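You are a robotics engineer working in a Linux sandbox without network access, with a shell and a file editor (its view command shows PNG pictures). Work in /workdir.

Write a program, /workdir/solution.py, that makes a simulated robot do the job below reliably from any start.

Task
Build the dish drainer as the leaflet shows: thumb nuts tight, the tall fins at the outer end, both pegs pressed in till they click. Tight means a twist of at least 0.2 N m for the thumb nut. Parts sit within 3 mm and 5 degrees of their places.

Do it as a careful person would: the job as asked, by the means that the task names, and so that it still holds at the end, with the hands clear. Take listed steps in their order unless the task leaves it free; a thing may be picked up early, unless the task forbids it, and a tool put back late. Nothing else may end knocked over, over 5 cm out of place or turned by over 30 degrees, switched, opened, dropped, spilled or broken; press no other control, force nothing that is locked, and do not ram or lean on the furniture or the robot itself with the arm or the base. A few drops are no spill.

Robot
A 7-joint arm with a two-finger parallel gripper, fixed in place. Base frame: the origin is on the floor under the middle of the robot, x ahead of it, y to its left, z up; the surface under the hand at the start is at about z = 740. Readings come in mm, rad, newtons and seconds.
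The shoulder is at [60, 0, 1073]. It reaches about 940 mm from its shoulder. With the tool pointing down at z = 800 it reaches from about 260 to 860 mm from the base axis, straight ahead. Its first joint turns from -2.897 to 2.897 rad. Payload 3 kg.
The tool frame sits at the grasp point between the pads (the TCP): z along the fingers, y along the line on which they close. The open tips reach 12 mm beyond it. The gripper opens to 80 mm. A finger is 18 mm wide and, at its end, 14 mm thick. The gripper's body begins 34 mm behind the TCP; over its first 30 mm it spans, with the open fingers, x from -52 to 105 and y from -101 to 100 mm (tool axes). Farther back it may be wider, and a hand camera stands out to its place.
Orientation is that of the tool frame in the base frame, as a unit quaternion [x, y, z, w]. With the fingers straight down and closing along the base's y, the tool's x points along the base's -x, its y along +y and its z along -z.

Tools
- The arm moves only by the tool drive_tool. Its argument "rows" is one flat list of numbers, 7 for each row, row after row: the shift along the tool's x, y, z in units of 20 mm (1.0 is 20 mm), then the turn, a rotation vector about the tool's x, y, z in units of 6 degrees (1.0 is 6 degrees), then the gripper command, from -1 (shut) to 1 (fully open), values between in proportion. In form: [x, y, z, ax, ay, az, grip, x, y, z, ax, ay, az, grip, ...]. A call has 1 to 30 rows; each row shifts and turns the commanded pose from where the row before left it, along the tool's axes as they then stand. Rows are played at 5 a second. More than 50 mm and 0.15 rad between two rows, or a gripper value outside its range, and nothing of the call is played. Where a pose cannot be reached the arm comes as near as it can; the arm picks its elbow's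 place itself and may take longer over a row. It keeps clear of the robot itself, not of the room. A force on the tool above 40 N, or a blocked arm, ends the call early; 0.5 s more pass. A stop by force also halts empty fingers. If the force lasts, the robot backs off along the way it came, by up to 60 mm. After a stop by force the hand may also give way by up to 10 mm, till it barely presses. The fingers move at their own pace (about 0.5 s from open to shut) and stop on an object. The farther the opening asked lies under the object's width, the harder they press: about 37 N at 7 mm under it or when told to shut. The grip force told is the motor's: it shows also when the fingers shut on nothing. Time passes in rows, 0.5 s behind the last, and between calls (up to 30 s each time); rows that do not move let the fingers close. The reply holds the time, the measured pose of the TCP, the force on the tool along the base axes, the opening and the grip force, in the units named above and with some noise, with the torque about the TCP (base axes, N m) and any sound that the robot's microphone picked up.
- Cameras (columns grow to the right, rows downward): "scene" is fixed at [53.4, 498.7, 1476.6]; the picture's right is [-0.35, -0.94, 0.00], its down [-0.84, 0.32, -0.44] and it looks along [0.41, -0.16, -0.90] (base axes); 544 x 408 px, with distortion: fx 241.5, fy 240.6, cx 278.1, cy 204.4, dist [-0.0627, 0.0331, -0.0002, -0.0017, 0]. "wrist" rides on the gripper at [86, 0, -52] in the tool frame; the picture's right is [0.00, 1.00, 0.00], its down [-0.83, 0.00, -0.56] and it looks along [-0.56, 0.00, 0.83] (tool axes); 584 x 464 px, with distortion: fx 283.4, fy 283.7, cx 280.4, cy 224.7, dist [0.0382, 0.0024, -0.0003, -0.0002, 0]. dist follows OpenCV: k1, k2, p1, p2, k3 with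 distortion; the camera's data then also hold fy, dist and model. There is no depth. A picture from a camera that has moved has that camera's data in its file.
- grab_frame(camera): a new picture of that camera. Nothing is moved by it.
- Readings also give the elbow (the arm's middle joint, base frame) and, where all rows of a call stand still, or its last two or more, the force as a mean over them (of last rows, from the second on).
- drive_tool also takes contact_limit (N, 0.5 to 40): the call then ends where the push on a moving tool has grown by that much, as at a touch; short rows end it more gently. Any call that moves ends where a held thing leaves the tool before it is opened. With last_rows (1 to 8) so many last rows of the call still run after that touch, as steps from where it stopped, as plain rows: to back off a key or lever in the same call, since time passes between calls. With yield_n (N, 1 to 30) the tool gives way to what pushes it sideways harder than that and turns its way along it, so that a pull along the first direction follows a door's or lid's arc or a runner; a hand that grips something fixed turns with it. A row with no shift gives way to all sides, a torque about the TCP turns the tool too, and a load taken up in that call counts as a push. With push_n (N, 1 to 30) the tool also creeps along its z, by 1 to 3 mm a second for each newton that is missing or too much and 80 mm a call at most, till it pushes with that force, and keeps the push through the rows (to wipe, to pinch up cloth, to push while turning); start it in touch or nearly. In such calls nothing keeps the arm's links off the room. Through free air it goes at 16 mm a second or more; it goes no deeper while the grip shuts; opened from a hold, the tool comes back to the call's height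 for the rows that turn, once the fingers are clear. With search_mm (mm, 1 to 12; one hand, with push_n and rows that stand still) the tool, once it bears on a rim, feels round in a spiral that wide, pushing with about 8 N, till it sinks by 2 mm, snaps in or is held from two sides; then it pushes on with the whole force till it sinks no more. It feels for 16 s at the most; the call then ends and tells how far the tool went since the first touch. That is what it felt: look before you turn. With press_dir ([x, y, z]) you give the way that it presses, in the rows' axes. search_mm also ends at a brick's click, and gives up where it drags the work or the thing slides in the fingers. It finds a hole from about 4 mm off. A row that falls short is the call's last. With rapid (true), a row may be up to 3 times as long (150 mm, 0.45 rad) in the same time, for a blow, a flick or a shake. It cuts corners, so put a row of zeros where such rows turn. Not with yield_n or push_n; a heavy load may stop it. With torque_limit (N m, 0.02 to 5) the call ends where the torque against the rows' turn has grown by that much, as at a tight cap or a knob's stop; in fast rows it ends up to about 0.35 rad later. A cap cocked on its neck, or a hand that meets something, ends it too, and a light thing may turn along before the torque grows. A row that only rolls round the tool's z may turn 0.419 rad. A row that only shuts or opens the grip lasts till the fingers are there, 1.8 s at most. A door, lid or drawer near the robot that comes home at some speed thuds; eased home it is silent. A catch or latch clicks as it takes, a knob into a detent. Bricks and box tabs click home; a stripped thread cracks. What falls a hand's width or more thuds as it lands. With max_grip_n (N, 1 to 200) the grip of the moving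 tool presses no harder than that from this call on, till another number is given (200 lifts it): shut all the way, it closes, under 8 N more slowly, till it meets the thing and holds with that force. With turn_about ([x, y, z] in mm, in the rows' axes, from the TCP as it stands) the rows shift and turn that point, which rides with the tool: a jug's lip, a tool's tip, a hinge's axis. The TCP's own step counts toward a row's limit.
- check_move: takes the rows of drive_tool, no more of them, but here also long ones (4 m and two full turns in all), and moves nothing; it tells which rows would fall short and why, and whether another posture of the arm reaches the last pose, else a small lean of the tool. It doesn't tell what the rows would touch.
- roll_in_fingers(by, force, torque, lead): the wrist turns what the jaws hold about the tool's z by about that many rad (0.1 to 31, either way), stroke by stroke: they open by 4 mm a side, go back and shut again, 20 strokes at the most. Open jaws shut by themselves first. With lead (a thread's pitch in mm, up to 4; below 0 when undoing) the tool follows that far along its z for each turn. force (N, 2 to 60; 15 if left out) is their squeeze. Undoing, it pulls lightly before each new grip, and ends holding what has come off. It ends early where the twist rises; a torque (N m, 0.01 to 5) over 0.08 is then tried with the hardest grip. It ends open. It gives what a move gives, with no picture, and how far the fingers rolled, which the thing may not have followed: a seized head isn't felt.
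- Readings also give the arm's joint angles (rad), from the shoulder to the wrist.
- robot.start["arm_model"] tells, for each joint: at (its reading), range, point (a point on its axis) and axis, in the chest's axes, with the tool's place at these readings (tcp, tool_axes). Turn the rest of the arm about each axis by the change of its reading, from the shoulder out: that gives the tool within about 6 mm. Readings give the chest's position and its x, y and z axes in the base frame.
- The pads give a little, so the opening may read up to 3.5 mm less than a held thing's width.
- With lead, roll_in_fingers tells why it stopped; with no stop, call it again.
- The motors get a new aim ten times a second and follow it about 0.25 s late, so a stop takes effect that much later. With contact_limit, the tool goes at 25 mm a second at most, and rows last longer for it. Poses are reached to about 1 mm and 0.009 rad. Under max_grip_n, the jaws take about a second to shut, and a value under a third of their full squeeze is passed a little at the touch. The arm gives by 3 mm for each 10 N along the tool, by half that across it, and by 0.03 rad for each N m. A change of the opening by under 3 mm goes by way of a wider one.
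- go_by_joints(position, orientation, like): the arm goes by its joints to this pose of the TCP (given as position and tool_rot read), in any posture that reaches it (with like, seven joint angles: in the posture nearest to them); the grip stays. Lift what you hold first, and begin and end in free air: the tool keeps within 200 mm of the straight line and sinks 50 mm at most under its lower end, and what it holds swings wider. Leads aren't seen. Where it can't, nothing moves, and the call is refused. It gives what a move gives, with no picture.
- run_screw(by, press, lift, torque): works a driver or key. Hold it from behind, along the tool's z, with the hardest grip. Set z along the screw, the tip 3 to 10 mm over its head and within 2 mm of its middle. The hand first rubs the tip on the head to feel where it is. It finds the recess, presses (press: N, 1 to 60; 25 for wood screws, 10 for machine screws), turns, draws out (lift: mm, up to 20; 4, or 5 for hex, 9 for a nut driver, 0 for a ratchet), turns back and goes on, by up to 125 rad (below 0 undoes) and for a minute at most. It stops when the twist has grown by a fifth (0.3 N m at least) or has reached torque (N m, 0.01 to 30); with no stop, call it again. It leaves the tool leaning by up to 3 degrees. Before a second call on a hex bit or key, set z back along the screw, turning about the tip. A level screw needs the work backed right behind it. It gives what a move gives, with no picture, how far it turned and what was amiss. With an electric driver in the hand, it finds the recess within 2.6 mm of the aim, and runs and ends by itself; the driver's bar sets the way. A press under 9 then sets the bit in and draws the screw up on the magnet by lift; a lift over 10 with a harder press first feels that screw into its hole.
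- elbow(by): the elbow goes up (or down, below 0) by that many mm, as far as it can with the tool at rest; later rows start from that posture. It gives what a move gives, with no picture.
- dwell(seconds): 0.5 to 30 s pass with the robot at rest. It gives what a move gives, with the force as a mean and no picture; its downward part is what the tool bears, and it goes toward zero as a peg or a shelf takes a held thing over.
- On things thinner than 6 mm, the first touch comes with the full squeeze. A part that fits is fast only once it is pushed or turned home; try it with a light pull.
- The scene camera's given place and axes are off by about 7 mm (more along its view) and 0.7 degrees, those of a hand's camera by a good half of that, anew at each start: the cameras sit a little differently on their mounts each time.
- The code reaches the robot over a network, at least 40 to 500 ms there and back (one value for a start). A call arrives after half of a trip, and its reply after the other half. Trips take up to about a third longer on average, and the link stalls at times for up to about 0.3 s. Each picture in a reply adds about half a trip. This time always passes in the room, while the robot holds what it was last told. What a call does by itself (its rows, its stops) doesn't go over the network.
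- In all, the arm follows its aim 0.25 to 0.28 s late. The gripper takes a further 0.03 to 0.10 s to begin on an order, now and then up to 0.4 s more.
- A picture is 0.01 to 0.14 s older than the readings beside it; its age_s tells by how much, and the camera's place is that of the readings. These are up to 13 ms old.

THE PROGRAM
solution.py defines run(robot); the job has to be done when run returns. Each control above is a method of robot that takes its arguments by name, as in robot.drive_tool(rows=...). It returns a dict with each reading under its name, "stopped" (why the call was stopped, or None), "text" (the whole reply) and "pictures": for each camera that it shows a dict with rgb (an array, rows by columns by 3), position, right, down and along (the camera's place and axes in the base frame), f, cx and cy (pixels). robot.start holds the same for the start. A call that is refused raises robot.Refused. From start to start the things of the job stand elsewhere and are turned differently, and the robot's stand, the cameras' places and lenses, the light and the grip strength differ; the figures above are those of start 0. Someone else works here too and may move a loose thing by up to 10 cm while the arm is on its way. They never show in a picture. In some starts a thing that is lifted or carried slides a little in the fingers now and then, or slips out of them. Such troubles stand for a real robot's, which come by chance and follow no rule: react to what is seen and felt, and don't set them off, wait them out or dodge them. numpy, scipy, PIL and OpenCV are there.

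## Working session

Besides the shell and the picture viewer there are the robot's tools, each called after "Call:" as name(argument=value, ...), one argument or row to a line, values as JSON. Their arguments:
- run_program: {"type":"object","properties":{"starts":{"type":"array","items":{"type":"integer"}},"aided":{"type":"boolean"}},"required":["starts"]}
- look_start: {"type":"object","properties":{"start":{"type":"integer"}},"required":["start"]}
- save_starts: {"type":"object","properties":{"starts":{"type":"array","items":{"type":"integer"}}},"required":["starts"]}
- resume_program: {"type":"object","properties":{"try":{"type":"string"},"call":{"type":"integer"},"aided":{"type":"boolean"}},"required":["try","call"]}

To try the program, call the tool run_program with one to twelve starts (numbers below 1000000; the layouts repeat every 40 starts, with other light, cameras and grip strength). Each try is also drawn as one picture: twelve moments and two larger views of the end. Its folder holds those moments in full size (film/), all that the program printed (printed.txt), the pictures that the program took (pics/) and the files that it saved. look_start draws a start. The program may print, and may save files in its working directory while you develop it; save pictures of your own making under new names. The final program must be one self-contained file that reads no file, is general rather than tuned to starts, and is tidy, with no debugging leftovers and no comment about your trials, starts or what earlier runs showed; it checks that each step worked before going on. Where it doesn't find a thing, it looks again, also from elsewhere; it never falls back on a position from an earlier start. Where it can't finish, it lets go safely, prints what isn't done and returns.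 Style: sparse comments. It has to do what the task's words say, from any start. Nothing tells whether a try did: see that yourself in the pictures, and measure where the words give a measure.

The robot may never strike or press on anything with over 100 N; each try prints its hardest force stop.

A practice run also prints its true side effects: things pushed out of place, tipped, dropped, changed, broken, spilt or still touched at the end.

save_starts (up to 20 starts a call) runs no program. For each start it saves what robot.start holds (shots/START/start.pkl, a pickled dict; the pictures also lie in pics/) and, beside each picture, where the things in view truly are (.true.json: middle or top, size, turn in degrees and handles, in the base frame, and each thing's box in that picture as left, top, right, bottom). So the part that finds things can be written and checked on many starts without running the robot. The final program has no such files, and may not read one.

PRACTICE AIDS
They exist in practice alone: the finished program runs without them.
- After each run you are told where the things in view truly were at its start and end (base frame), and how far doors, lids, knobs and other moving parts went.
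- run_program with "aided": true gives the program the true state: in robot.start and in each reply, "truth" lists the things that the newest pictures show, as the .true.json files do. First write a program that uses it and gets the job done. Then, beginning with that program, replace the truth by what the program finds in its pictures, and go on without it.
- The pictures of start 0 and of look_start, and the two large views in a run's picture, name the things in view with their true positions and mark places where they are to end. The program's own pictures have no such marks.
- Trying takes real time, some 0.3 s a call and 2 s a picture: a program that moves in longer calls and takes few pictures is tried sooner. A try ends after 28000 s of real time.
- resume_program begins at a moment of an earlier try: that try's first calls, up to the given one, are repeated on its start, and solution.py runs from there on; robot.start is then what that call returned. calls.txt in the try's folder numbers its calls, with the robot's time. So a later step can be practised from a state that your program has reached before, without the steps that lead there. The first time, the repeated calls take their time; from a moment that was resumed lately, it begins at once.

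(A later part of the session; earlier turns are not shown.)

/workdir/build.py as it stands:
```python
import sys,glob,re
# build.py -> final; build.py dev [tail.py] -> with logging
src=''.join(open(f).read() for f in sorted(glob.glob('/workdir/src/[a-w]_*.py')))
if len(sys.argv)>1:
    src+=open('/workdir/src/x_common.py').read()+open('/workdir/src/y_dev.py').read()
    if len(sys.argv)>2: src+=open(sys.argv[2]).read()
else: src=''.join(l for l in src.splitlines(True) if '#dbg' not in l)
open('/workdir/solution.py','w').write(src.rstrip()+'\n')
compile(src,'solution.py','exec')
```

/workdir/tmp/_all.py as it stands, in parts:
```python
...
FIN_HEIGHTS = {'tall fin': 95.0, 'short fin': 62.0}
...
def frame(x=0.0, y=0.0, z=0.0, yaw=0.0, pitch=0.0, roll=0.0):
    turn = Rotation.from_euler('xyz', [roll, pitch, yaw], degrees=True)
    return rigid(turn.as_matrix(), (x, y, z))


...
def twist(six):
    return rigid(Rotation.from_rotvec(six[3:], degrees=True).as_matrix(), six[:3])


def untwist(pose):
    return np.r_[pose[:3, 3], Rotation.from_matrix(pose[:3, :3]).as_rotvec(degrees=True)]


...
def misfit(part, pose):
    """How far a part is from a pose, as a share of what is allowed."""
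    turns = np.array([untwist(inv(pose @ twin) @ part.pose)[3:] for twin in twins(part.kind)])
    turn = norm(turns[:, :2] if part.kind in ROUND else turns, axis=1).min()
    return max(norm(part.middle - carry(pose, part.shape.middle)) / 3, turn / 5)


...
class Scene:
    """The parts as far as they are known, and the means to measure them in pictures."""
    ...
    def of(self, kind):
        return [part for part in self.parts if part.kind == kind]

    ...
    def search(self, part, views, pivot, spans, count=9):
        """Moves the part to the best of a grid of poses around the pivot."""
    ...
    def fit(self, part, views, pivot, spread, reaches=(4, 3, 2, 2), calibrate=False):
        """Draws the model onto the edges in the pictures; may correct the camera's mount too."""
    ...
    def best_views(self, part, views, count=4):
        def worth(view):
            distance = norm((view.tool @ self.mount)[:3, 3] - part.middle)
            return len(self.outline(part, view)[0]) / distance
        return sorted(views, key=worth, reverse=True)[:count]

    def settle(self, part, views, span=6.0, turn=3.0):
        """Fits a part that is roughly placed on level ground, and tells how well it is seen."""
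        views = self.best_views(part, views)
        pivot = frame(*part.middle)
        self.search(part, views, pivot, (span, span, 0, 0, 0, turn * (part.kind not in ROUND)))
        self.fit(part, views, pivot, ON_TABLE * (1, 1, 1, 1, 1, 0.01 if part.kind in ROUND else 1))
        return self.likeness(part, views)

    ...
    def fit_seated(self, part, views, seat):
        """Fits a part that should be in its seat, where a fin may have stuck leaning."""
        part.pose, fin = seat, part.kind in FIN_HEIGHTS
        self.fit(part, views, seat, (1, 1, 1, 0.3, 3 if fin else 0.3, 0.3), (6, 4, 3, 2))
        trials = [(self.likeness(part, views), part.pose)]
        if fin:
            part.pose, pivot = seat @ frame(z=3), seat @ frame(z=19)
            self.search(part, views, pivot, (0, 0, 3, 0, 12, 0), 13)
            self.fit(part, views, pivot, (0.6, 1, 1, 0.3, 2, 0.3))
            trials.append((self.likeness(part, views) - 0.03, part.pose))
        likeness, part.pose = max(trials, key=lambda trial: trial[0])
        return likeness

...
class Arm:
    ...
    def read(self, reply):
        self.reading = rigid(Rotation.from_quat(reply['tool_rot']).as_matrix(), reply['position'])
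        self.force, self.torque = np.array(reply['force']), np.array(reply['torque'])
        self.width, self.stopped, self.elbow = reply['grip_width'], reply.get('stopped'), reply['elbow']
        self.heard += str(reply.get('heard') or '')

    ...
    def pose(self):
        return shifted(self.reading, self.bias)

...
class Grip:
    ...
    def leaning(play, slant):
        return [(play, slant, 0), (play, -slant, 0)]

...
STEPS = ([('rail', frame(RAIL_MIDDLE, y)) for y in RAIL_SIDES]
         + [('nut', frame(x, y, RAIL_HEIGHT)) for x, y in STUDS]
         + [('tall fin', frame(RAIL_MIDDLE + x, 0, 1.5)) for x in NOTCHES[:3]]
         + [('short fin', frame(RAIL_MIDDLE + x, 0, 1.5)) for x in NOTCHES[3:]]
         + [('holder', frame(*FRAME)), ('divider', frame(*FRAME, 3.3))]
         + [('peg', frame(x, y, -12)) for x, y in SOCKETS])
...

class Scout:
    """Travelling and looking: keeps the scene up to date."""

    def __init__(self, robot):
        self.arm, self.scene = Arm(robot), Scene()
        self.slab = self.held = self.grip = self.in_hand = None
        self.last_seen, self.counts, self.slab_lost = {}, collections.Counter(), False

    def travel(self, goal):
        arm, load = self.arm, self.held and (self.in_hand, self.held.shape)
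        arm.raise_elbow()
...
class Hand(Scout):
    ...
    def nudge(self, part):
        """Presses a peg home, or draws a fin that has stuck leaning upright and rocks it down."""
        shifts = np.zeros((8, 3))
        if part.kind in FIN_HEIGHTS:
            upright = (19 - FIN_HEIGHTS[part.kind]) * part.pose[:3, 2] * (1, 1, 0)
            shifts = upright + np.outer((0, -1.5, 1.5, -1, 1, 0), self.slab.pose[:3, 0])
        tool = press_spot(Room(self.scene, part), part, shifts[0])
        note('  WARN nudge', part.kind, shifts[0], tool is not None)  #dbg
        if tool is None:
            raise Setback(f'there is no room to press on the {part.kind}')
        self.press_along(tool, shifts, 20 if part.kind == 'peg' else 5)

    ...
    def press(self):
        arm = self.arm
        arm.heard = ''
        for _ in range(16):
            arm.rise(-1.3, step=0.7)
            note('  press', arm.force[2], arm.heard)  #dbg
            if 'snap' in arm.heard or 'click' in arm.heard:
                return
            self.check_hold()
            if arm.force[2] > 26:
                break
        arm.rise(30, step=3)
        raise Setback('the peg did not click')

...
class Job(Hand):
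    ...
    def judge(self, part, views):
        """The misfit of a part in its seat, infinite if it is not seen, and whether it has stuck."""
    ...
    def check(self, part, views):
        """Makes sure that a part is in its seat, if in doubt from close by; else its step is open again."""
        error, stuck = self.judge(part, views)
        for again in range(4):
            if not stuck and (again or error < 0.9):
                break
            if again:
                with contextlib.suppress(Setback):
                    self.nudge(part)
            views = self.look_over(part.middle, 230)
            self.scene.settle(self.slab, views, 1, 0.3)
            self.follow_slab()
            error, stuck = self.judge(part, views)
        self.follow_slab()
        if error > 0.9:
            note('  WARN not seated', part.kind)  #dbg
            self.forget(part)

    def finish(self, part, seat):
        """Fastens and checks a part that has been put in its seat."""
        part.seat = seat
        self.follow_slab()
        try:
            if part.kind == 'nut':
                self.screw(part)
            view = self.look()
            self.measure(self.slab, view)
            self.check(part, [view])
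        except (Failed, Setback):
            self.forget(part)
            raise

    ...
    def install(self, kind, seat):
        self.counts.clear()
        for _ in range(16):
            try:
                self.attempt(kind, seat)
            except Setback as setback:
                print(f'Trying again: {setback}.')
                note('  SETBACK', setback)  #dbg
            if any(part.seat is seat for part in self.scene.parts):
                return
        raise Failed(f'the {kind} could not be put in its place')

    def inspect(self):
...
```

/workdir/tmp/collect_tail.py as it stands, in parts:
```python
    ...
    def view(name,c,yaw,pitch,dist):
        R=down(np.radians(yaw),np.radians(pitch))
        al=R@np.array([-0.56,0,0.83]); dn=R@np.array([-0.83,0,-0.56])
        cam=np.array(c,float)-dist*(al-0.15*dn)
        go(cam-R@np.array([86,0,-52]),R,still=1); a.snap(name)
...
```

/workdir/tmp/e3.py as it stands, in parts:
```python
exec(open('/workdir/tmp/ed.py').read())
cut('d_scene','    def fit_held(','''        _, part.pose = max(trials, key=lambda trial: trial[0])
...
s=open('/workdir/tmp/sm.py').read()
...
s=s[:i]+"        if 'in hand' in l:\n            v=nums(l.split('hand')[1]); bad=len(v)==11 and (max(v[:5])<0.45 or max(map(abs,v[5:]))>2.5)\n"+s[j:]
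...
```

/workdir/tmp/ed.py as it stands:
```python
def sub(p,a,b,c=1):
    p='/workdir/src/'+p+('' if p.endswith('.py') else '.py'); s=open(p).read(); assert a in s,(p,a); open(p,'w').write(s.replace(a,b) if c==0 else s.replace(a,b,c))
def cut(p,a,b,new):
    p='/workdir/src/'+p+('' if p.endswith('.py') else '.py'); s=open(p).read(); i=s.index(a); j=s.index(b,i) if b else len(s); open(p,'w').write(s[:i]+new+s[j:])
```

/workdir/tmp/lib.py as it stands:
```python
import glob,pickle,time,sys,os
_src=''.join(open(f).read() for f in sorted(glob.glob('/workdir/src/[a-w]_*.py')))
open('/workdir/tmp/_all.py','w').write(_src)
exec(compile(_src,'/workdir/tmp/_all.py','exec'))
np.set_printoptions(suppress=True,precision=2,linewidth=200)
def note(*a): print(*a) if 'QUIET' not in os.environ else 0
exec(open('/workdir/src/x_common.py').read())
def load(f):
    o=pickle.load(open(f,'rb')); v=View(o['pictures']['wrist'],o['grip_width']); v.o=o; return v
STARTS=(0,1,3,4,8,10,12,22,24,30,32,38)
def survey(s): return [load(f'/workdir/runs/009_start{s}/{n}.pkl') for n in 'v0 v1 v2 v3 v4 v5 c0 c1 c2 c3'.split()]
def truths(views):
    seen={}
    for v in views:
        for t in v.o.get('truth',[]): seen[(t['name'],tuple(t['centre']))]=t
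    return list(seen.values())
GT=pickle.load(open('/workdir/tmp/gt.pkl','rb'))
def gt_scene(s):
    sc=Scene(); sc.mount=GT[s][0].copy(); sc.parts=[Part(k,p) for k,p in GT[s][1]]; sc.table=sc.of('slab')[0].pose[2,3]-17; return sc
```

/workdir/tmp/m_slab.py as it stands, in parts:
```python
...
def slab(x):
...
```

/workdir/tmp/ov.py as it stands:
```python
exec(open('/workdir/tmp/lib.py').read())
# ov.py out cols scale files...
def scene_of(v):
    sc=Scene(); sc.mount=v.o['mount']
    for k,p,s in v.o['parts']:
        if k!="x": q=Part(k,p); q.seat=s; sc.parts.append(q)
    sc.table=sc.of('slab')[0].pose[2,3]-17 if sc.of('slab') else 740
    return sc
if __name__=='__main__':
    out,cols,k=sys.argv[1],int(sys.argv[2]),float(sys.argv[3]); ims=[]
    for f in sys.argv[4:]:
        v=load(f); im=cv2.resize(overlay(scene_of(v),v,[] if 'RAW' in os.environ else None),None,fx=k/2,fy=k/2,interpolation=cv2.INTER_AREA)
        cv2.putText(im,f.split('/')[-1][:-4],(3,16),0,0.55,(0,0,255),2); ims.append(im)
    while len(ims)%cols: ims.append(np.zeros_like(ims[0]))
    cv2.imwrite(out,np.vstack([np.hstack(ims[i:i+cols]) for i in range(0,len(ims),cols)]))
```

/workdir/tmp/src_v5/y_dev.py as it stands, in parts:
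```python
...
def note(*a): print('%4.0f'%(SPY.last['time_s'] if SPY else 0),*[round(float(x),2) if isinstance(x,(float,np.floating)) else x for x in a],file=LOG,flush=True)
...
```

View /workdir/tmp/o.png

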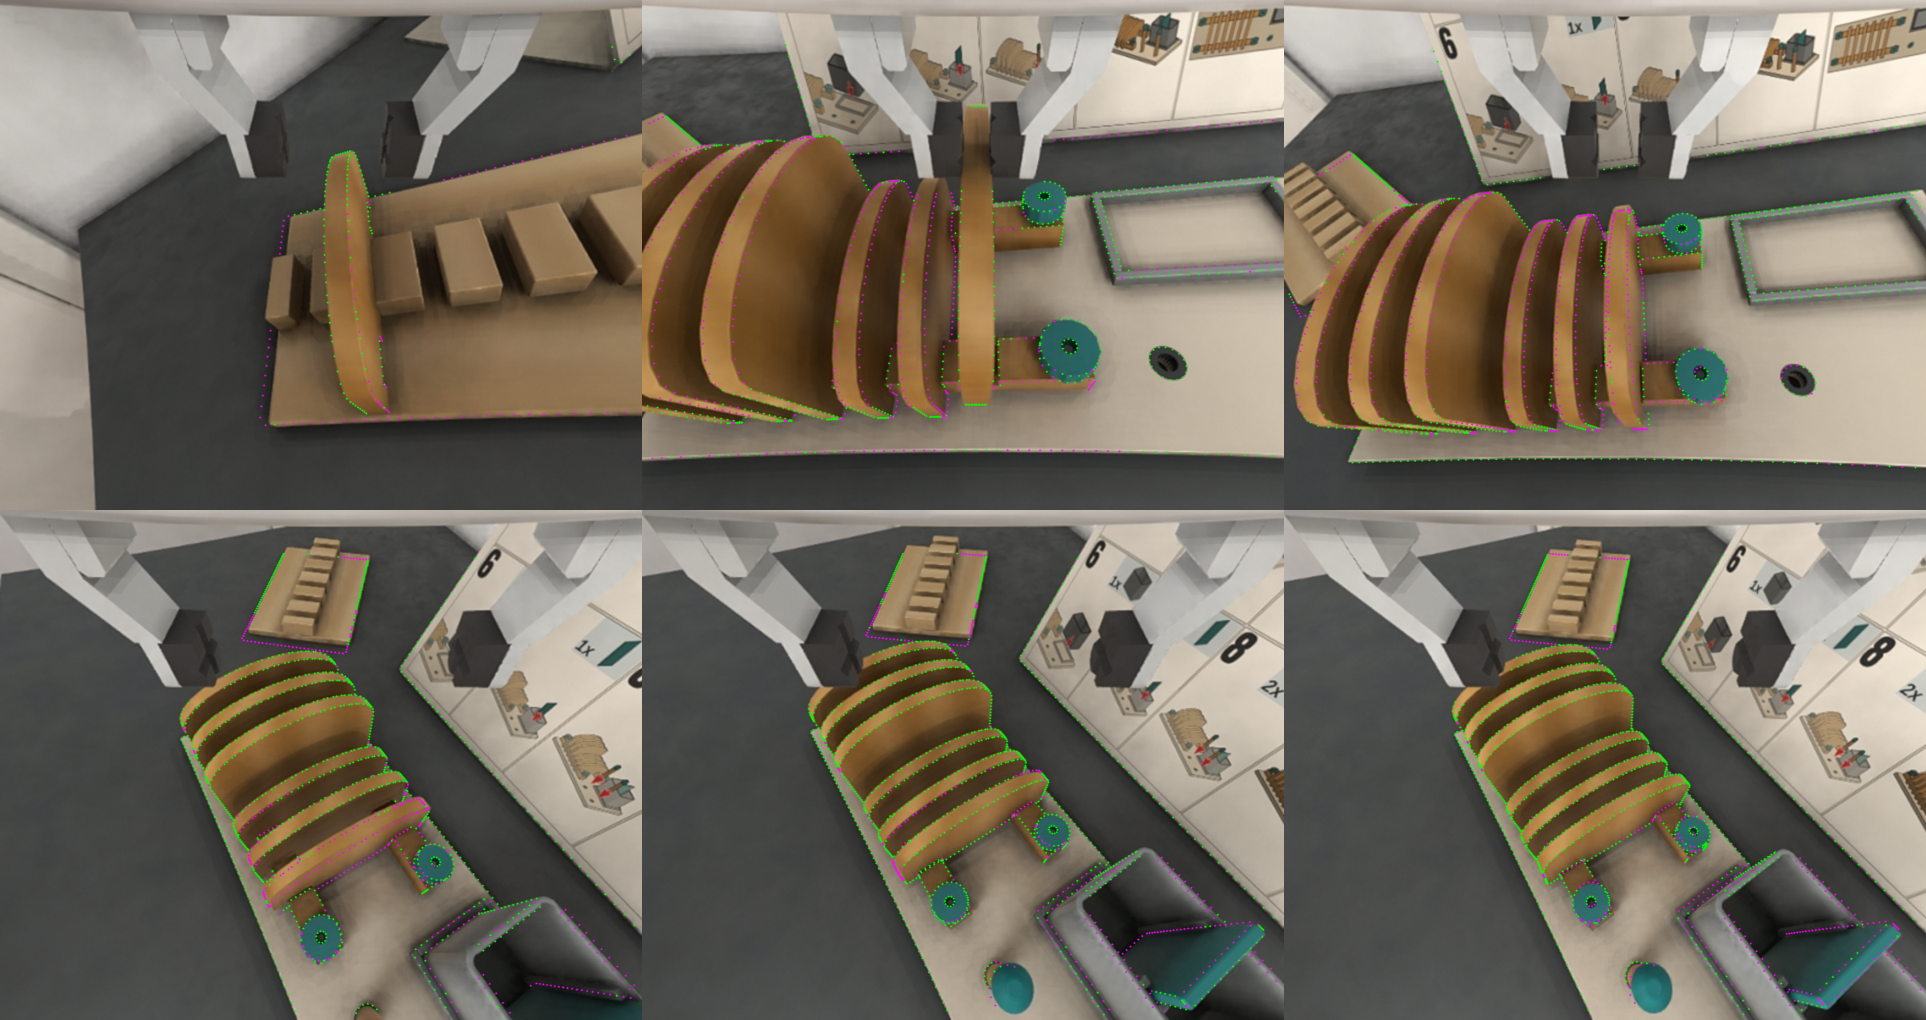

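```bash
cd /workdir; cat > tmp/e.py <<'E'
exec(open('/workdir/tmp/ed.py').read())
sub('d_scene','''where a fin may have stuck leaning."""''','''where a fin may have stuck leaning or on one foot."""''')
sub('d_scene',"""        if fin:
            part.pose, pivot = seat @ frame(z=3), seat @ frame(z=19)
            self.search(part, views, pivot, (0, 0, 3, 0, 12, 0), 13)
            self.fit(part, views, pivot, (0.6, 1, 1, 0.3, 2, 0.3))
""","""        for height, roll, span in ((3, 0, 3), (5.3, 6.5, 1), (5.3, -6.5, 1), (10.7, 0, 1)) if fin else ():
            part.pose, pivot = seat @ frame(z=height, roll=roll), seat @ frame(z=19)
            self.search(part, views, pivot, (0, 0, span, 0, 12, 0), 13)
            self.fit(part, views, pivot, (0.6, 1, 1, 0.6, 2, 0.3))
""")
sub('h_job',"""            shifts = upright + np.outer((0, -1.5, 1.5, -1, 1, 0), self.slab.pose[:3, 0])
""","""            shifts = upright + ROCKING @ self.slab.pose[:3, :2].T
""")
sub('h_job',"""

class Scout""","""ROCKING = np.array([(0, 0), (-1.5, 0), (1.5, 0), (0, 3), (0, -3), (-1, 2), (1, -2), (0, 0)])


class Scout""")
sub('h_job',"draws a fin that has stuck leaning upright and rocks it down","draws a fin that has stuck upright and rocks it down")
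sub('h_job',"""        error, stuck = self.judge(part, views)
        for again""","""        error, stuck = self.judge(part, views) if views else (np.inf, False)
        for again""")
sub('h_job',"""            note('  WARN not seated', part.kind)  #dbg
""","""            note('  WARN not seated', part.kind)  #dbg
            if stuck:
                self.counts['second tries'] = 2
""")
sub('h_job',"""            self.check(part, [view])
""","""            # Seen edge-on, a fin that stands on one foot looks right.
            self.check(part, [] if part.kind in FIN_HEIGHTS else [view])
""")
sub('h_job',"""        self.counts.clear()
        for _ in range(16):""","""        for _ in range(16):""")
sub('h_job',"""            if any(part.seat is seat for part in self.scene.parts):
                return
""","""            if any(part.seat is seat for part in self.scene.parts):
                self.counts.clear()
                return
""")
E
python3 tmp/e.py; cat tmp/ins.py; cat > tmp/fin_tail.py <<'E'

# rails and fins only, with errors put into the in-hand pose
STEPS[:]=[s for s in STEPS if s[0] in('rail','tall fin','short fin')]
_fh=Scene.fit_held; _rng=np.random.default_rng(); _seen=collections.Counter()
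def fit_held(self,part,view):
    _fh(self,part,view)
    key=sum(p.seat is not None for p in self.parts)
    if part.kind in FIN_HEIGHTS and not _seen[key]:
        _seen[key]+=1; s=_rng.choice([-1,1]); e=np.array([s*_rng.uniform(1,3.2),0,_rng.uniform(0,4),0,-s*_rng.uniform(1,3.5),0])
        note('  WARN TEST error',e); part.pose=view.tool@twist(e)@inv(view.tool)@part.pose
Scene.fit_held=fit_held
E
cat > tmp/q.py <<'E'
import os; os.environ['QUIET']='1'
__name__='x'; exec(open('/workdir/tmp/ov.py').read())
import re
# judge the fins in the last six pictures (inspection), and in the close looks
def test(d,fs):
    V=[load(f) for f in fs]; sc=scene_of(V[-1]); sc.tint=V[-1].o['tint']; slab=sc.of('slab')[0]; out=[]
    sc.settle(slab,V,2,1)
    for p in sc.parts:
        if p.seat is not None: p.pose=slab.pose@p.seat
    for p in sc.parts:
        if p.seat is not None and p.kind in FIN_HEIGHTS:
            seat=slab.pose@p.seat; l=sc.fit_seated(p,sc.best_views(p,V,3),seat); o=untwist(inv(seat)@p.pose)
            out.append('%.2f z%.1f r%.1f l%.1f m%.1f'%(l,o[2],o[3],o[4],misfit(p,seat))); p.pose=seat
    print(d[-4:],' | '.join(out),flush=True)
test('124',['runs/029_start124/p%04d.pkl'%n for n in (758,760,762)])
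for d in sorted(glob.glob('runs/029*'))[1:]: test(d,sorted(glob.glob(d+'/p*.pkl'))[-6:])
E
OMP_NUM_THREADS=1 python3 tmp/q.py
```

```text
import sys,glob,re,collections
nums=lambda s:[float(x) for x in re.findall(r'-?\d+\.?\d*',s)]
C=collections.defaultdict(collections.Counter); V='-v' in sys.argv
for d in sorted(sum([glob.glob('/workdir/runs/%s*'%a) for a in sys.argv[1:] if a!='-v'],[])):
    try: L=open(d+'/log.txt').read().splitlines()
    except: continue
    kind=None; seq=[]; on=False
    for l in L+['0 pick x']:
        if ' pick ' in l:
            if seq and on:
                C[kind][''.join(s[0] for s in seq)]+=1
                if len(seq)>2 and V: print(d[-11:],kind,' '.join(s[1] for s in seq)[:230])
            kind=l.split('pick ')[1].split(' [')[0]; seq=[]; on=False
        if ' to slab' in l: on=True
        if 'down [' in l: v=nums(l.split('down')[1]); seq.append(('d','(%.1f %.1f %.1f)'%tuple(v[:3])))
        if ' search' in l: seq.append(('S','S'))
        if 'LOST' in l: seq.append(('L','L'))
for k in C: print(k,dict(C[k]))Traceback (most recent call last):
  File "/workdir/tmp/q.py", line 15, in <module>
    test('124',['runs/029_start124/p%04d.pkl'%n for n in (758,760,762)])
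    ~~~~^^^^^^^^^^^^^^^^^^^^^^^^^^^^^^^^^^^^^^^^^^^^^^^^^^^^^^^^^^^^^^^^
  File "/workdir/tmp/q.py", line 6, in test
    V=[load(f) for f in fs]; sc=scene_of(V[-1]); sc.tint=V[-1].o['tint']; slab=sc.of('slab')[0]; out=[]
       ~~~~^^^
  File "<string>", line 9, in load
FileNotFoundError: [Errno 2] No such file or directory: 'runs/029_start124/p0758.pkl'
```

```bash
cd /workdir; ls runs/029_start124/p07[5-6]*; sed -i "s/\['runs\/029_start124\/p%04d.pkl'%n for n in (758,760,762)\]/sorted(glob.glob('runs\/029_start124\/p*.pkl'))[-3:]/" tmp/q.py; OMP_NUM_THREADS=1 python3 tmp/q.py; python3 tmp/ins.py 029
```

```text
runs/029_start124/p0751.pkl
runs/029_start124/p0753.pkl
runs/029_start124/p0755.pkl
runs/029_start124/p0757.pkl
runs/029_start124/p0759.pkl
runs/029_start124/p0762.pkl
runs/029_start124/p0764.pkl
runs/029_start124/p0766.pkl
runs/029_start124/p0768.pkl
124 0.97 z0.3 r-0.0 l0.1 m0.2 | 0.94 z0.2 r0.1 l0.4 m0.1 | 0.98 z0.4 r-0.1 l0.2 m0.2 | 0.90 z0.1 r0.0 l0.6 m0.1 | 0.93 z0.1 r0.0 l-0.0 m0.1 | 0.88 z5.5 r-6.1 l-0.3 m2.0
t128 0.84 z0.8 r-0.1 l-0.1 m0.4 | 0.90 z-0.0 r-0.1 l-0.2 m0.2 | 0.90 z-0.0 r-0.1 l-0.1 m0.2 | 0.95 z-0.2 r-0.0 l0.0 m0.4 | 0.92 z-0.4 r-0.1 l0.1 m0.5 | 0.92 z-0.4 r-0.0 l-0.1 m0.5
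t129 0.93 z0.1 r-0.1 l0.1 m0.4 | 0.95 z0.0 r-0.2 l-0.2 m0.1 | 0.92 z-0.1 r-0.1 l-0.1 m0.1 | 0.89 z0.1 r-0.0 l-0.1 m0.3 | 0.87 z0.2 r-0.1 l-0.0 m0.3 | 0.92 z-0.1 r0.0 l-0.0 m0.2
t131 0.93 z0.6 r-0.0 l0.2 m0.4 | 0.92 z0.1 r-0.0 l-0.0 m0.3 | 0.90 z0.3 r0.1 l-1.1 m0.2 | 0.88 z0.7 r-0.0 l-0.2 m0.5 | 0.87 z0.0 r-0.0 l0.3 m0.5 | 0.89 z0.4 r0.0 l0.1 m0.3
t132 0.89 z0.6 r-0.0 l0.3 m0.5 | 0.92 z0.3 r-0.0 l-0.2 m0.2 | 0.92 z0.4 r-0.0 l-0.1 m0.2 | 0.95 z0.7 r-0.0 l0.3 m0.5 | 0.95 z0.7 r-0.0 l0.2 m0.6 | 0.92 z0.3 r0.1 l0.0 m0.3
t143 0.95 z0.3 r-0.1 l-0.2 m0.2 | 0.90 z0.4 r-0.1 l-0.0 m0.2 | 0.92 z0.6 r0.0 l-0.0 m0.2 | 0.89 z1.8 r-0.0 l0.1 m0.7 | 0.87 z-0.2 r0.0 l0.2 m0.3 | 0.91 z0.6 r0.0 l0.1 m0.2
t148 0.90 z0.4 r-0.0 l0.5 m0.4 | 0.93 z-0.0 r-0.1 l-0.3 m0.2 | 0.93 z-0.0 r-0.0 l-0.1 m0.3 | 0.94 z0.0 r0.0 l-0.1 m0.4 | 0.92 z0.1 r0.0 l0.3 m0.4 | 0.95 z-0.0 r0.1 l-0.0 m0.4
t150 0.93 z0.5 r0.0 l-0.0 m0.4 | 0.96 z-0.2 r0.1 l-0.2 m0.3 | 0.93 z0.5 r-0.0 l-0.1 m0.2 | 0.92 z-0.1 r0.1 l-0.1 m0.2 | 0.95 z-0.0 r0.2 l-0.6 m0.2 | 0.92 z-0.1 r0.1 l-0.2 m0.2
t153 0.93 z0.1 r-0.0 l0.1 m0.4 | 0.95 z0.5 r0.0 l0.3 m0.4 | 0.95 z0.4 r-0.1 l-0.2 m0.2 | 0.92 z0.5 r-0.0 l0.2 m0.4 | 0.91 z0.6 r0.0 l0.1 m0.4 | 0.90 z0.4 r-0.1 l-0.0 m0.3
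t156 0.94 z0.7 r-0.0 l0.0 m0.4 | 0.96 z0.6 r-0.1 l-0.3 m0.2 | 0.94 z0.6 r-0.0 l-0.2 m0.2 | 0.93 z0.7 r-0.0 l0.1 m0.5 | 0.91 z0.5 r-0.0 l0.1 m0.4 | 0.94 z0.5 r0.1 l0.2 m0.3
t157 0.93 z1.0 r-0.1 l0.4 m0.5 | 0.97 z0.1 r-0.1 l-0.2 m0.1 | 0.93 z0.0 r0.0 l-0.0 m0.1 | 0.94 z0.9 r-0.0 l-0.0 m0.4 | 0.93 z0.0 r0.0 l0.1 m0.3 | 0.94 z-0.2 r0.1 l0.1 m0.2
t163 0.94 z0.5 r0.0 l-0.9 m0.4 | 0.94 z0.4 r0.0 l-0.4 m0.3 | 0.93 z0.5 r0.0 l-0.1 m0.3 | 0.93 z0.5 r0.1 l0.2 m0.5 | 0.89 z0.2 r0.0 l0.1 m0.5 | 0.91 z0.4 r0.0 l-0.0 m0.4
rail {'dd': 2, 'dddd': 2, 'd': 14, 'ddd': 5, 'L': 1, 'ddddd': 1}
nut {'d': 38, 'dd': 8, 'ddd': 2, 'L': 2}
tall fin {'d': 30, 'dd': 2, 'dddddd': 1, 'dddd': 1, 'ddd': 2}
short fin {'dddd': 2, 'ddd': 2, 'd': 23, 'dd': 6, 'ddddddSdSd': 1, 'ddddd': 1, 'ddddddSd': 1}
holder {'d': 9, 'ddddd': 1, 'dd': 1, 'ddd': 1}
divider {'d': 10, 'dddddd': 1, 'ddddd': 1}
peg {'d': 21, 'ddd': 1, 'dddd': 1, 'dd': 1}
```

```bash
cd /workdir; python3 build.py dev tmp/fin_tail.py
```

```text
(no output)
```

Call:
run_program(
  starts=[124,128,133,134,135,136,137,138,139,140],
  aided=true,
)

```text
start 124: the program ran to its end; ended at 479 s after 250 calls; force stops 0; side effects: none; picture: runs/030_start124/film.png
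truly, at the start (base frame, mm): drainer slab middle [391.0, 440.0, 765.0], turned -38.0 degrees; notched rail middle [158.0, 396.0, 751.0], turned -76.0 degrees; notched rail middle [323.0, 181.0, 751.0], turned -47.0 degrees; tall plate fin middle [194.0, 836.0, 795.0], turned -79.0 degrees; tall plate fin middle [214.0, 736.0, 795.0], turned -79.0 degrees; tall plate fin middle [221.0, 703.0, 795.0], turned -79.0 degrees; short plate fin middle [207.0, 769.0, 779.0], turned -79.0 degrees; short plate fin middle [227.0, 669.0, 779.0], turned -79.0 degrees; cutlery holder middle [801.0, 222.0, 781.0], turned -126.0 degrees; cutlery divider middle [501.0, 185.0, 809.0], turned -51.0 degrees; thumb nut middle [99.0, 597.0, 748.0], turned -82.0 degrees; thumb nut middle [445.0, 23.0, 748.0], turned -130.0 degrees; thumb nut middle [588.0, -56.0, 748.0], turned -75.0 degrees; drying peg middle [536.0, 141.0, 808.0], turned 129.0 degrees; drying peg middle [571.0, 97.0, 808.0], turned 129.0 degrees
truly, at the end (base frame, mm): drainer slab middle [391.0, 440.0, 765.0], turned -38.0 degrees; notched rail middle [306.0, 447.0, 768.0], turned -38.0 degrees; notched rail middle [361.0, 519.0, 768.0], turned -38.0 degrees; tall plate fin middle [324.0, 492.0, 806.0], turned -37.0 degrees; tall plate fin middle [302.0, 508.0, 806.0], turned -37.0 degrees; tall plate fin middle [281.0, 524.0, 806.0], turned -38.0 degrees; short plate fin middle [387.0, 443.0, 790.0], turned -37.0 degrees; short plate fin middle [366.0, 459.0, 790.0], turned -37.0 degrees; short plate fin middle [344.0, 475.0, 790.0], turned -37.0 degrees; cutlery holder middle [801.0, 222.0, 781.0], turned -126.0 degrees; cutlery divider middle [501.0, 185.0, 809.0], turned -51.0 degrees; thumb nut middle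 [9.0, 521.0, 748.0], turned 143.0 degrees; thumb nut middle [99.0, 597.0, 748.0], turned -82.0 degrees; thumb nut middle [445.0, 23.0, 748.0], turned -130.0 degrees; thumb nut middle [588.0, -56.0, 748.0], turned -75.0 degrees; drying peg middle [536.0, 141.0, 808.0], turned 129.0 degrees
Trying again: something has been moved.
The drainer is built.

start 128: the program ran to its end; ended at 407 s after 234 calls; force stops 0; side effects: none; picture: runs/030_start128/film.png
truly, at the start (base frame, mm): drainer slab middle [591.0, 376.0, 765.0], turned -46.0 degrees; notched rail middle [378.0, 308.0, 751.0], turned 103.0 degrees; notched rail middle [571.0, 76.0, 751.0], turned 137.0 degrees; tall plate fin middle [290.0, 669.0, 795.0], turned -27.0 degrees; tall plate fin middle [381.0, 622.0, 795.0], turned -27.0 degrees; tall plate fin middle [411.0, 606.0, 795.0], turned -27.0 degrees; short plate fin middle [320.0, 653.0, 779.0], turned -27.0 degrees; short plate fin middle [351.0, 638.0, 779.0], turned -27.0 degrees; short plate fin middle [441.0, 591.0, 779.0], turned -27.0 degrees; cutlery holder middle [932.0, 213.0, 781.0], turned 112.0 degrees; cutlery divider middle [634.0, 141.0, 809.0], turned -53.0 degrees; thumb nut middle [231.0, 409.0, 748.0], turned 118.0 degrees; thumb nut middle [290.0, 492.0, 748.0], turned -66.0 degrees; thumb nut middle [669.0, -34.0, 748.0], turned -158.0 degrees; thumb nut middle [751.0, -1.0, 748.0], turned -51.0 degrees; drying peg middle [667.0, 96.0, 808.0], turned 127.0 degrees
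truly, at the end (base frame, mm): drainer slab middle [591.0, 376.0, 765.0], turned -46.0 degrees; notched rail middle [509.0, 397.0, 768.0], turned 134.0 degrees; notched rail middle [573.0, 460.0, 768.0], turned -46.0 degrees; tall plate fin middle [532.0, 438.0, 806.0], turned -46.0 degrees; tall plate fin middle [513.0, 457.0, 806.0], turned -46.0 degrees; tall plate fin middle [494.0, 477.0, 806.0], turned -46.0 degrees; short plate fin middle [569.0, 400.0, 790.0], turned -46.0 degrees; short plate fin middle [550.0, 419.0, 790.0], turned -46.0 degrees; short plate fin middle [588.0, 381.0, 790.0], turned -46.0 degrees; cutlery holder middle [932.0, 213.0, 781.0], turned 112.0 degrees; cutlery divider middle [634.0, 141.0, 809.0], turned -53.0 degrees; thumb nut middle [231.0, 409.0, 748.0], turned 118.0 degrees; thumb nut middle [290.0, 492.0, 748.0], turned -66.0 degrees; thumb nut middle [751.0, -1.0, 748.0], turned -51.0 degrees; drying peg middle [667.0, 96.0, 808.0], turned 127.0 degrees; drying peg middle [700.0, 51.0, 808.0], turned 127.0 degrees
The drainer is built.

start 133: the program ran to its end; ended at 411 s after 238 calls; force stops 0; side effects: none; picture: runs/030_start133/film.png
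truly, at the start (base frame, mm): drainer slab middle [492.0, 369.0, 765.0], turned -44.0 degrees; notched rail middle [333.0, 316.0, 751.0], turned -53.0 degrees; notched rail middle [378.0, 152.0, 751.0], turned -40.0 degrees; tall plate fin middle [192.0, 735.0, 795.0], turned -57.0 degrees; tall plate fin middle [248.0, 650.0, 795.0], turned -57.0 degrees; tall plate fin middle [267.0, 621.0, 795.0], turned -57.0 degrees; short plate fin middle [211.0, 706.0, 779.0], turned -57.0 degrees; short plate fin middle [230.0, 678.0, 779.0], turned -57.0 degrees; short plate fin middle [286.0, 593.0, 779.0], turned -57.0 degrees; cutlery holder middle [797.0, 55.0, 781.0], turned -134.0 degrees; cutlery divider middle [614.0, 68.0, 809.0], turned -69.0 degrees; thumb nut middle [151.0, 380.0, 748.0], turned 169.0 degrees; thumb nut middle [171.0, 451.0, 748.0], turned 54.0 degrees; thumb nut middle [522.0, 87.0, 748.0], turned -141.0 degrees; thumb nut middle [591.0, -109.0, 748.0], turned -7.0 degrees; drying peg middle [634.0, 16.0, 808.0], turned 111.0 degrees
truly, at the end (base frame, mm): drainer slab middle [492.0, 369.0, 765.0], turned -44.0 degrees; notched rail middle [409.0, 386.0, 768.0], turned -44.0 degrees; notched rail middle [472.0, 451.0, 768.0], turned 136.0 degrees; tall plate fin middle [431.0, 427.0, 806.0], turned -44.0 degrees; tall plate fin middle [412.0, 447.0, 806.0], turned -44.0 degrees; tall plate fin middle [393.0, 465.0, 806.0], turned -44.0 degrees; short plate fin middle [489.0, 372.0, 790.0], turned -44.0 degrees; short plate fin middle [469.0, 390.0, 790.0], turned -44.0 degrees; short plate fin middle [450.0, 409.0, 790.0], turned -44.0 degrees; cutlery holder middle [797.0, 55.0, 781.0], turned -134.0 degrees; cutlery divider middle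 [614.0, 68.0, 809.0], turned -69.0 degrees; thumb nut middle [151.0, 380.0, 748.0], turned 169.0 degrees; thumb nut middle [171.0, 451.0, 748.0], turned 54.0 degrees; thumb nut middle [522.0, 87.0, 748.0], turned -141.0 degrees; thumb nut middle [591.0, -109.0, 748.0], turned -7.0 degrees; drying peg middle [634.0, 16.0, 808.0], turned 111.0 degrees
The drainer is built.

start 134: the program ran to its end; ended at 429 s after 240 calls; force stops 0; side effects: none; picture: runs/030_start134/film.png
truly, at the start (base frame, mm): drainer slab middle [410.0, 440.0, 765.0], turned -43.0 degrees; notched rail middle [206.0, 406.0, 751.0], turned -32.0 degrees; notched rail middle [294.0, 200.0, 751.0], turned -38.0 degrees; tall plate fin middle [100.0, 766.0, 795.0], turned -58.0 degrees; tall plate fin middle [154.0, 679.0, 795.0], turned -58.0 degrees; tall plate fin middle [172.0, 650.0, 795.0], turned -58.0 degrees; short plate fin middle [118.0, 737.0, 779.0], turned -58.0 degrees; short plate fin middle [136.0, 708.0, 779.0], turned -58.0 degrees; short plate fin middle [190.0, 622.0, 779.0], turned -58.0 degrees; cutlery holder middle [739.0, 324.0, 781.0], turned 18.0 degrees; cutlery divider middle [529.0, 196.0, 809.0], turned -51.0 degrees; thumb nut middle [92.0, 530.0, 748.0], turned 148.0 degrees; thumb nut middle [40.0, 602.0, 748.0], turned -134.0 degrees; thumb nut middle [433.0, 127.0, 748.0], turned -114.0 degrees; thumb nut middle [503.0, -33.0, 748.0], turned -18.0 degrees; drying peg middle [565.0, 153.0, 808.0], turned 129.0 degrees
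truly, at the end (base frame, mm): drainer slab middle [410.0, 440.0, 765.0], turned -43.0 degrees; notched rail middle [327.0, 456.0, 768.0], turned -43.0 degrees; notched rail middle [389.0, 522.0, 768.0], turned -43.0 degrees; tall plate fin middle [348.0, 498.0, 806.0], turned -43.0 degrees; tall plate fin middle [328.0, 516.0, 806.0], turned -43.0 degrees; tall plate fin middle [308.0, 534.0, 806.0], turned -43.0 degrees; short plate fin middle [407.0, 443.0, 790.0], turned -43.0 degrees; short plate fin middle [387.0, 462.0, 790.0], turned -43.0 degrees; short plate fin middle [367.0, 480.0, 790.0], turned -43.0 degrees; cutlery holder middle [739.0, 324.0, 781.0], turned 18.0 degrees; cutlery divider middle [529.0, 196.0, 809.0], turned -51.0 degrees; thumb nut middle [92.0, 530.0, 748.0], turned 148.0 degrees; thumb nut middle [40.0, 602.0, 748.0], turned -134.0 degrees; thumb nut middle [433.0, 127.0, 748.0], turned -114.0 degrees; peg holder middle [565.0, 153.0, 758.0], turned -51.0 degrees; dish drainer leaflet middle [561.0, 623.0, 873.0], turned -44.0 degrees
Trying again: the short fin slipped out of the fingers.
The drainer is built.

start 135: the program ran to its end; ended at 390 s after 231 calls; force stops 0; side effects: none; picture: runs/030_start135/film.png
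truly, at the start (base frame, mm): drainer slab middle [541.0, 402.0, 765.0], turned 136.0 degrees; notched rail middle [315.0, 350.0, 751.0], turned 107.0 degrees; notched rail middle [518.0, 95.0, 751.0], turned -32.0 degrees; tall plate fin middle [250.0, 683.0, 795.0], turned -43.0 degrees; tall plate fin middle [325.0, 613.0, 795.0], turned -43.0 degrees; tall plate fin middle [350.0, 590.0, 795.0], turned -43.0 degrees; short plate fin middle [275.0, 660.0, 779.0], turned -43.0 degrees; short plate fin middle [300.0, 637.0, 779.0], turned -43.0 degrees; short plate fin middle [375.0, 567.0, 779.0], turned -43.0 degrees; cutlery holder middle [839.0, 215.0, 781.0], turned -3.0 degrees; cutlery divider middle [697.0, 105.0, 809.0], turned -43.0 degrees; thumb nut middle [178.0, 483.0, 748.0], turned 67.0 degrees; thumb nut middle [178.0, 591.0, 748.0], turned 110.0 degrees; thumb nut middle [661.0, -52.0, 748.0], turned 69.0 degrees; thumb nut middle [628.0, -16.0, 748.0], turned 70.0 degrees; drying peg middle [738.0, 67.0, 808.0], turned 137.0 degrees
truly, at the end (base frame, mm): drainer slab middle [541.0, 402.0, 765.0], turned 136.0 degrees; notched rail middle [624.0, 383.0, 768.0], turned 136.0 degrees; notched rail middle [561.0, 319.0, 768.0], turned 136.0 degrees; tall plate fin middle [602.0, 342.0, 806.0], turned -44.0 degrees; short plate fin middle [545.0, 398.0, 790.0], turned -44.0 degrees; short plate fin middle [564.0, 379.0, 790.0], turned -44.0 degrees; short plate fin middle [583.0, 360.0, 790.0], turned -44.0 degrees; cutlery holder middle [839.0, 215.0, 781.0], turned -3.0 degrees; thumb nut middle [178.0, 483.0, 748.0], turned 67.0 degrees; thumb nut middle [178.0, 591.0, 748.0], turned 110.0 degrees; drying peg middle [738.0, 67.0, 808.0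], turned 137.0 degrees; drying peg middle [778.0, 28.0, 808.0], turned 137.0 degrees; dish drainer leaflet middle [729.0, 519.0, 873.0], turned -40.0 degrees; fin holder middle [313.0, 625.0, 752.0], turned -43.0 degrees
The drainer is built.

start 136: the program ran to its end; ended at 392 s after 227 calls; force stops 0; side effects: none; picture: runs/030_start136/film.png
truly, at the start (base frame, mm): drainer slab middle [519.0, 387.0, 765.0], turned -49.0 degrees; notched rail middle [268.0, 292.0, 751.0], turned -46.0 degrees; notched rail middle [387.0, 290.0, 751.0], turned -48.0 degrees; tall plate fin middle [182.0, 695.0, 795.0], turned -56.0 degrees; tall plate fin middle [239.0, 610.0, 795.0], turned -56.0 degrees; tall plate fin middle [258.0, 581.0, 795.0], turned -56.0 degrees; short plate fin middle [201.0, 666.0, 779.0], turned -56.0 degrees; short plate fin middle [220.0, 638.0, 779.0], turned -56.0 degrees; short plate fin middle [277.0, 553.0, 779.0], turned -56.0 degrees; cutlery holder middle [816.0, 208.0, 781.0], turned 10.0 degrees; cutlery divider middle [669.0, 155.0, 809.0], turned -60.0 degrees; thumb nut middle [207.0, 445.0, 748.0], turned 142.0 degrees; thumb nut middle [58.0, 622.0, 748.0], turned -65.0 degrees; thumb nut middle [578.0, 102.0, 748.0], turned -177.0 degrees; thumb nut middle [603.0, 21.0, 748.0], turned 130.0 degrees; drying peg middle [698.0, 106.0, 808.0], turned 120.0 degrees
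truly, at the end (base frame, mm): drainer slab middle [519.0, 387.0, 765.0], turned -49.0 degrees; notched rail middle [437.0, 411.0, 768.0], turned -49.0 degrees; notched rail middle [505.0, 470.0, 768.0], turned -49.0 degrees; tall plate fin middle [462.0, 451.0, 806.0], turned -49.0 degrees; tall plate fin middle [444.0, 471.0, 806.0], turned -49.0 degrees; tall plate fin middle [427.0, 492.0, 806.0], turned -49.0 degrees; short plate fin middle [515.0, 391.0, 790.0], turned -49.0 degrees; short plate fin middle [498.0, 411.0, 790.0], turned -49.0 degrees; short plate fin middle [480.0, 431.0, 790.0], turned -49.0 degrees; cutlery holder middle [816.0, 208.0, 781.0], turned 10.0 degrees; cutlery divider middle [669.0, 155.0, 809.0], turned -60.0 degrees; thumb nut middle [207.0, 445.0, 748.0], turned 142.0 degrees; thumb nut middle [58.0, 622.0, 748.0], turned -65.0 degrees; thumb nut middle [578.0, 102.0, 748.0], turned -177.0 degrees; thumb nut middle [603.0, 21.0, 748.0], turned 130.0 degrees; drying peg middle [698.0, 106.0, 808.0], turned 120.0 degrees
The drainer is built.

start 137: the program ran to its end; ended at 462 s after 246 calls; force stops 0; side effects: none; picture: runs/030_start137/film.png
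truly, at the start (base frame, mm): drainer slab middle [530.0, 342.0, 765.0], turned -45.0 degrees; notched rail middle [438.0, 259.0, 751.0], turned 139.0 degrees; notched rail middle [415.0, 182.0, 751.0], turned -52.0 degrees; tall plate fin middle [334.0, 769.0, 795.0], turned -49.0 degrees; tall plate fin middle [400.0, 692.0, 795.0], turned -49.0 degrees; tall plate fin middle [422.0, 666.0, 795.0], turned -49.0 degrees; short plate fin middle [356.0, 744.0, 779.0], turned -49.0 degrees; short plate fin middle [378.0, 718.0, 779.0], turned -49.0 degrees; short plate fin middle [444.0, 640.0, 779.0], turned -49.0 degrees; cutlery holder middle [818.0, 233.0, 781.0], turned 101.0 degrees; cutlery divider middle [748.0, 117.0, 809.0], turned -51.0 degrees; thumb nut middle [248.0, 404.0, 748.0], turned 98.0 degrees; thumb nut middle [226.0, 556.0, 748.0], turned -121.0 degrees; thumb nut middle [659.0, 88.0, 748.0], turned 85.0 degrees; thumb nut middle [586.0, 90.0, 748.0], turned 107.0 degrees; drying peg middle [784.0, 74.0, 808.0], turned 129.0 degrees
truly, at the end (base frame, mm): drainer slab middle [530.0, 342.0, 765.0], turned -45.0 degrees; notched rail middle [511.0, 425.0, 768.0], turned 134.0 degrees; notched rail middle [447.0, 362.0, 768.0], turned -46.0 degrees; tall plate fin middle [469.0, 403.0, 806.0], turned -45.0 degrees; tall plate fin middle [450.0, 422.0, 806.0], turned -45.0 degrees; tall plate fin middle [432.0, 441.0, 806.0], turned -45.0 degrees; short plate fin middle [526.0, 345.0, 790.0], turned -45.0 degrees; short plate fin middle [507.0, 365.0, 790.0], turned -45.0 degrees; short plate fin middle [488.0, 384.0, 790.0], turned -45.0 degrees; cutlery holder middle [818.0, 233.0, 781.0], turned 101.0 degrees; cutlery divider middle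 [748.0, 117.0, 809.0], turned -51.0 degrees; thumb nut middle [248.0, 404.0, 748.0], turned 98.0 degrees; thumb nut middle [226.0, 556.0, 748.0], turned -121.0 degrees; thumb nut middle [659.0, 88.0, 748.0], turned 85.0 degrees; thumb nut middle [586.0, 90.0, 748.0], turned 107.0 degrees; drying peg middle [784.0, 74.0, 808.0], turned 129.0 degrees
Trying again: something has been moved.
The drainer is built.

start 138: the program ran to its end; ended at 439 s after 222 calls; force stops 0; side effects: none; picture: runs/030_start138/film.png
truly, at the start (base frame, mm): drainer slab middle [436.0, 392.0, 765.0], turned 133.0 degrees; notched rail middle [143.0, 370.0, 751.0], turned 141.0 degrees; notched rail middle [345.0, 211.0, 751.0], turned -8.0 degrees; tall plate fin middle [147.0, 729.0, 795.0], turned -50.0 degrees; tall plate fin middle [212.0, 650.0, 795.0], turned -50.0 degrees; tall plate fin middle [234.0, 624.0, 795.0], turned -50.0 degrees; short plate fin middle [169.0, 703.0, 779.0], turned -50.0 degrees; short plate fin middle [191.0, 677.0, 779.0], turned -50.0 degrees; short plate fin middle [256.0, 598.0, 779.0], turned -50.0 degrees; cutlery holder middle [788.0, 185.0, 781.0], turned 70.0 degrees; cutlery divider middle [542.0, 147.0, 809.0], turned -45.0 degrees; thumb nut middle [206.0, 431.0, 748.0], turned -13.0 degrees; thumb nut middle [110.0, 519.0, 748.0], turned 89.0 degrees; thumb nut middle [458.0, 58.0, 748.0], turned 49.0 degrees; thumb nut middle [553.0, -28.0, 748.0], turned 1.0 degrees; drying peg middle [582.0, 107.0, 808.0], turned 135.0 degrees
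truly, at the end (base frame, mm): drainer slab middle [436.0, 392.0, 765.0], turned 133.0 degrees; notched rail middle [519.0, 370.0, 768.0], turned 133.0 degrees; notched rail middle [453.0, 309.0, 768.0], turned 133.0 degrees; tall plate fin middle [495.0, 329.0, 806.0], turned -47.0 degrees; tall plate fin middle [513.0, 309.0, 806.0], turned -47.0 degrees; tall plate fin middle [531.0, 290.0, 806.0], turned -47.0 degrees; short plate fin middle [440.0, 388.0, 790.0], turned -47.0 degrees; short plate fin middle [459.0, 369.0, 790.0], turned -47.0 degrees; short plate fin middle [477.0, 348.0, 790.0], turned -47.0 degrees; cutlery holder middle [788.0, 185.0, 781.0], turned 70.0 degrees; cutlery divider middle [542.0, 147.0, 809.0], turned -45.0 degrees; thumb nut middle [206.0, 431.0, 748.0], turned -13.0 degrees; thumb nut middle [110.0, 519.0, 748.0], turned 89.0 degrees; thumb nut middle [458.0, 58.0, 748.0], turned 49.0 degrees; thumb nut middle [553.0, -28.0, 748.0], turned 1.0 degrees; drying peg middle [582.0, 107.0, 808.0], turned 135.0 degrees
The drainer is built.

start 139: the program ran to its end; ended at 539 s after 251 calls; force stops 0; side effects: none; picture: runs/030_start139/film.png
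truly, at the start (base frame, mm): drainer slab middle [580.0, 384.0, 765.0], turned -39.0 degrees; notched rail middle [370.0, 328.0, 751.0], turned 138.0 degrees; notched rail middle [560.0, 172.0, 751.0], turned -53.0 degrees; tall plate fin middle [271.0, 678.0, 795.0], turned -34.0 degrees; tall plate fin middle [356.0, 621.0, 795.0], turned -34.0 degrees; tall plate fin middle [384.0, 602.0, 795.0], turned -34.0 degrees; short plate fin middle [299.0, 659.0, 779.0], turned -34.0 degrees; short plate fin middle [327.0, 640.0, 779.0], turned -34.0 degrees; short plate fin middle [412.0, 583.0, 779.0], turned -34.0 degrees; cutlery holder middle [930.0, 166.0, 781.0], turned 153.0 degrees; cutlery divider middle [755.0, 137.0, 809.0], turned -42.0 degrees; thumb nut middle [303.0, 478.0, 748.0], turned 53.0 degrees; thumb nut middle [510.0, 107.0, 748.0], turned 92.0 degrees; thumb nut middle [741.0, -89.0, 748.0], turned -30.0 degrees; drying peg middle [797.0, 100.0, 808.0], turned 138.0 degrees; drying peg middle [838.0, 62.0, 808.0], turned 138.0 degrees
truly, at the end (base frame, mm): drainer slab middle [580.0, 384.0, 765.0], turned -39.0 degrees; notched rail middle [495.0, 395.0, 768.0], turned 142.0 degrees; notched rail middle [551.0, 465.0, 768.0], turned -38.0 degrees; tall plate fin middle [513.0, 438.0, 806.0], turned -39.0 degrees; tall plate fin middle [492.0, 455.0, 806.0], turned -39.0 degrees; tall plate fin middle [471.0, 472.0, 806.0], turned -39.0 degrees; short plate fin middle [555.0, 404.0, 790.0], turned -39.0 degrees; short plate fin middle [534.0, 421.0, 790.0], turned -39.0 degrees; short plate fin middle [576.0, 388.0, 790.0], turned -38.0 degrees; cutlery holder middle [930.0, 166.0, 781.0], turned 153.0 degrees; cutlery divider middle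 [755.0, 137.0, 809.0], turned -42.0 degrees; thumb nut middle [510.0, 107.0, 748.0], turned 92.0 degrees; thumb nut middle [741.0, -89.0, 748.0], turned -30.0 degrees; drying peg middle [797.0, 100.0, 808.0], turned 138.0 degrees; drying peg middle [838.0, 62.0, 808.0], turned 138.0 degrees; dish drainer leaflet middle [784.0, 501.0, 873.0], turned -47.0 degrees
The drainer is built.

start 140: the program ran to its end; ended at 379 s after 217 calls; force stops 0; side effects: none; picture: runs/030_start140/film.png
truly, at the start (base frame, mm): drainer slab middle [415.0, 439.0, 765.0], turned -41.0 degrees; notched rail middle [98.0, 487.0, 751.0], turned 131.0 degrees; notched rail middle [349.0, 221.0, 751.0], turned -8.0 degrees; tall plate fin middle [104.0, 731.0, 795.0], turned -48.0 degrees; tall plate fin middle [172.0, 655.0, 795.0], turned -48.0 degrees; tall plate fin middle [194.0, 630.0, 795.0], turned -48.0 degrees; short plate fin middle [126.0, 706.0, 779.0], turned -48.0 degrees; short plate fin middle [149.0, 681.0, 779.0], turned -48.0 degrees; short plate fin middle [217.0, 605.0, 779.0], turned -48.0 degrees; cutlery holder middle [687.0, 277.0, 781.0], turned -145.0 degrees; cutlery divider middle [581.0, 197.0, 809.0], turned -73.0 degrees; thumb nut middle [90.0, 587.0, 748.0], turned -141.0 degrees; thumb nut middle [27.0, 636.0, 748.0], turned -152.0 degrees; thumb nut middle [462.0, 101.0, 748.0], turned 73.0 degrees; thumb nut middle [527.0, 48.0, 748.0], turned 142.0 degrees; drying peg middle [598.0, 144.0, 808.0], turned 107.0 degrees
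truly, at the end (base frame, mm): drainer slab middle [415.0, 439.0, 765.0], turned -41.0 degrees; notched rail middle [390.0, 520.0, 768.0], turned 139.0 degrees; notched rail middle [330.0, 452.0, 768.0], turned 139.0 degrees; tall plate fin middle [350.0, 495.0, 806.0], turned -41.0 degrees; tall plate fin middle [330.0, 512.0, 806.0], turned -41.0 degrees; tall plate fin middle [310.0, 530.0, 806.0], turned -41.0 degrees; short plate fin middle [390.0, 459.0, 790.0], turned -41.0 degrees; short plate fin middle [370.0, 477.0, 790.0], turned -41.0 degrees; short plate fin middle [410.0, 441.0, 790.0], turned -41.0 degrees; cutlery holder middle [687.0, 277.0, 781.0], turned -145.0 degrees; cutlery divider middle [581.0, 197.0, 809.0], turned -73.0 degrees; thumb nut middle [90.0, 587.0, 748.0], turned -141.0 degrees; thumb nut middle [27.0, 636.0, 748.0], turned -152.0 degrees; thumb nut middle [462.0, 101.0, 748.0], turned 73.0 degrees; thumb nut middle [527.0, 48.0, 748.0], turned 142.0 degrees; drying peg middle [598.0, 144.0, 808.0], turned 107.0 degrees
The drainer is built.
```

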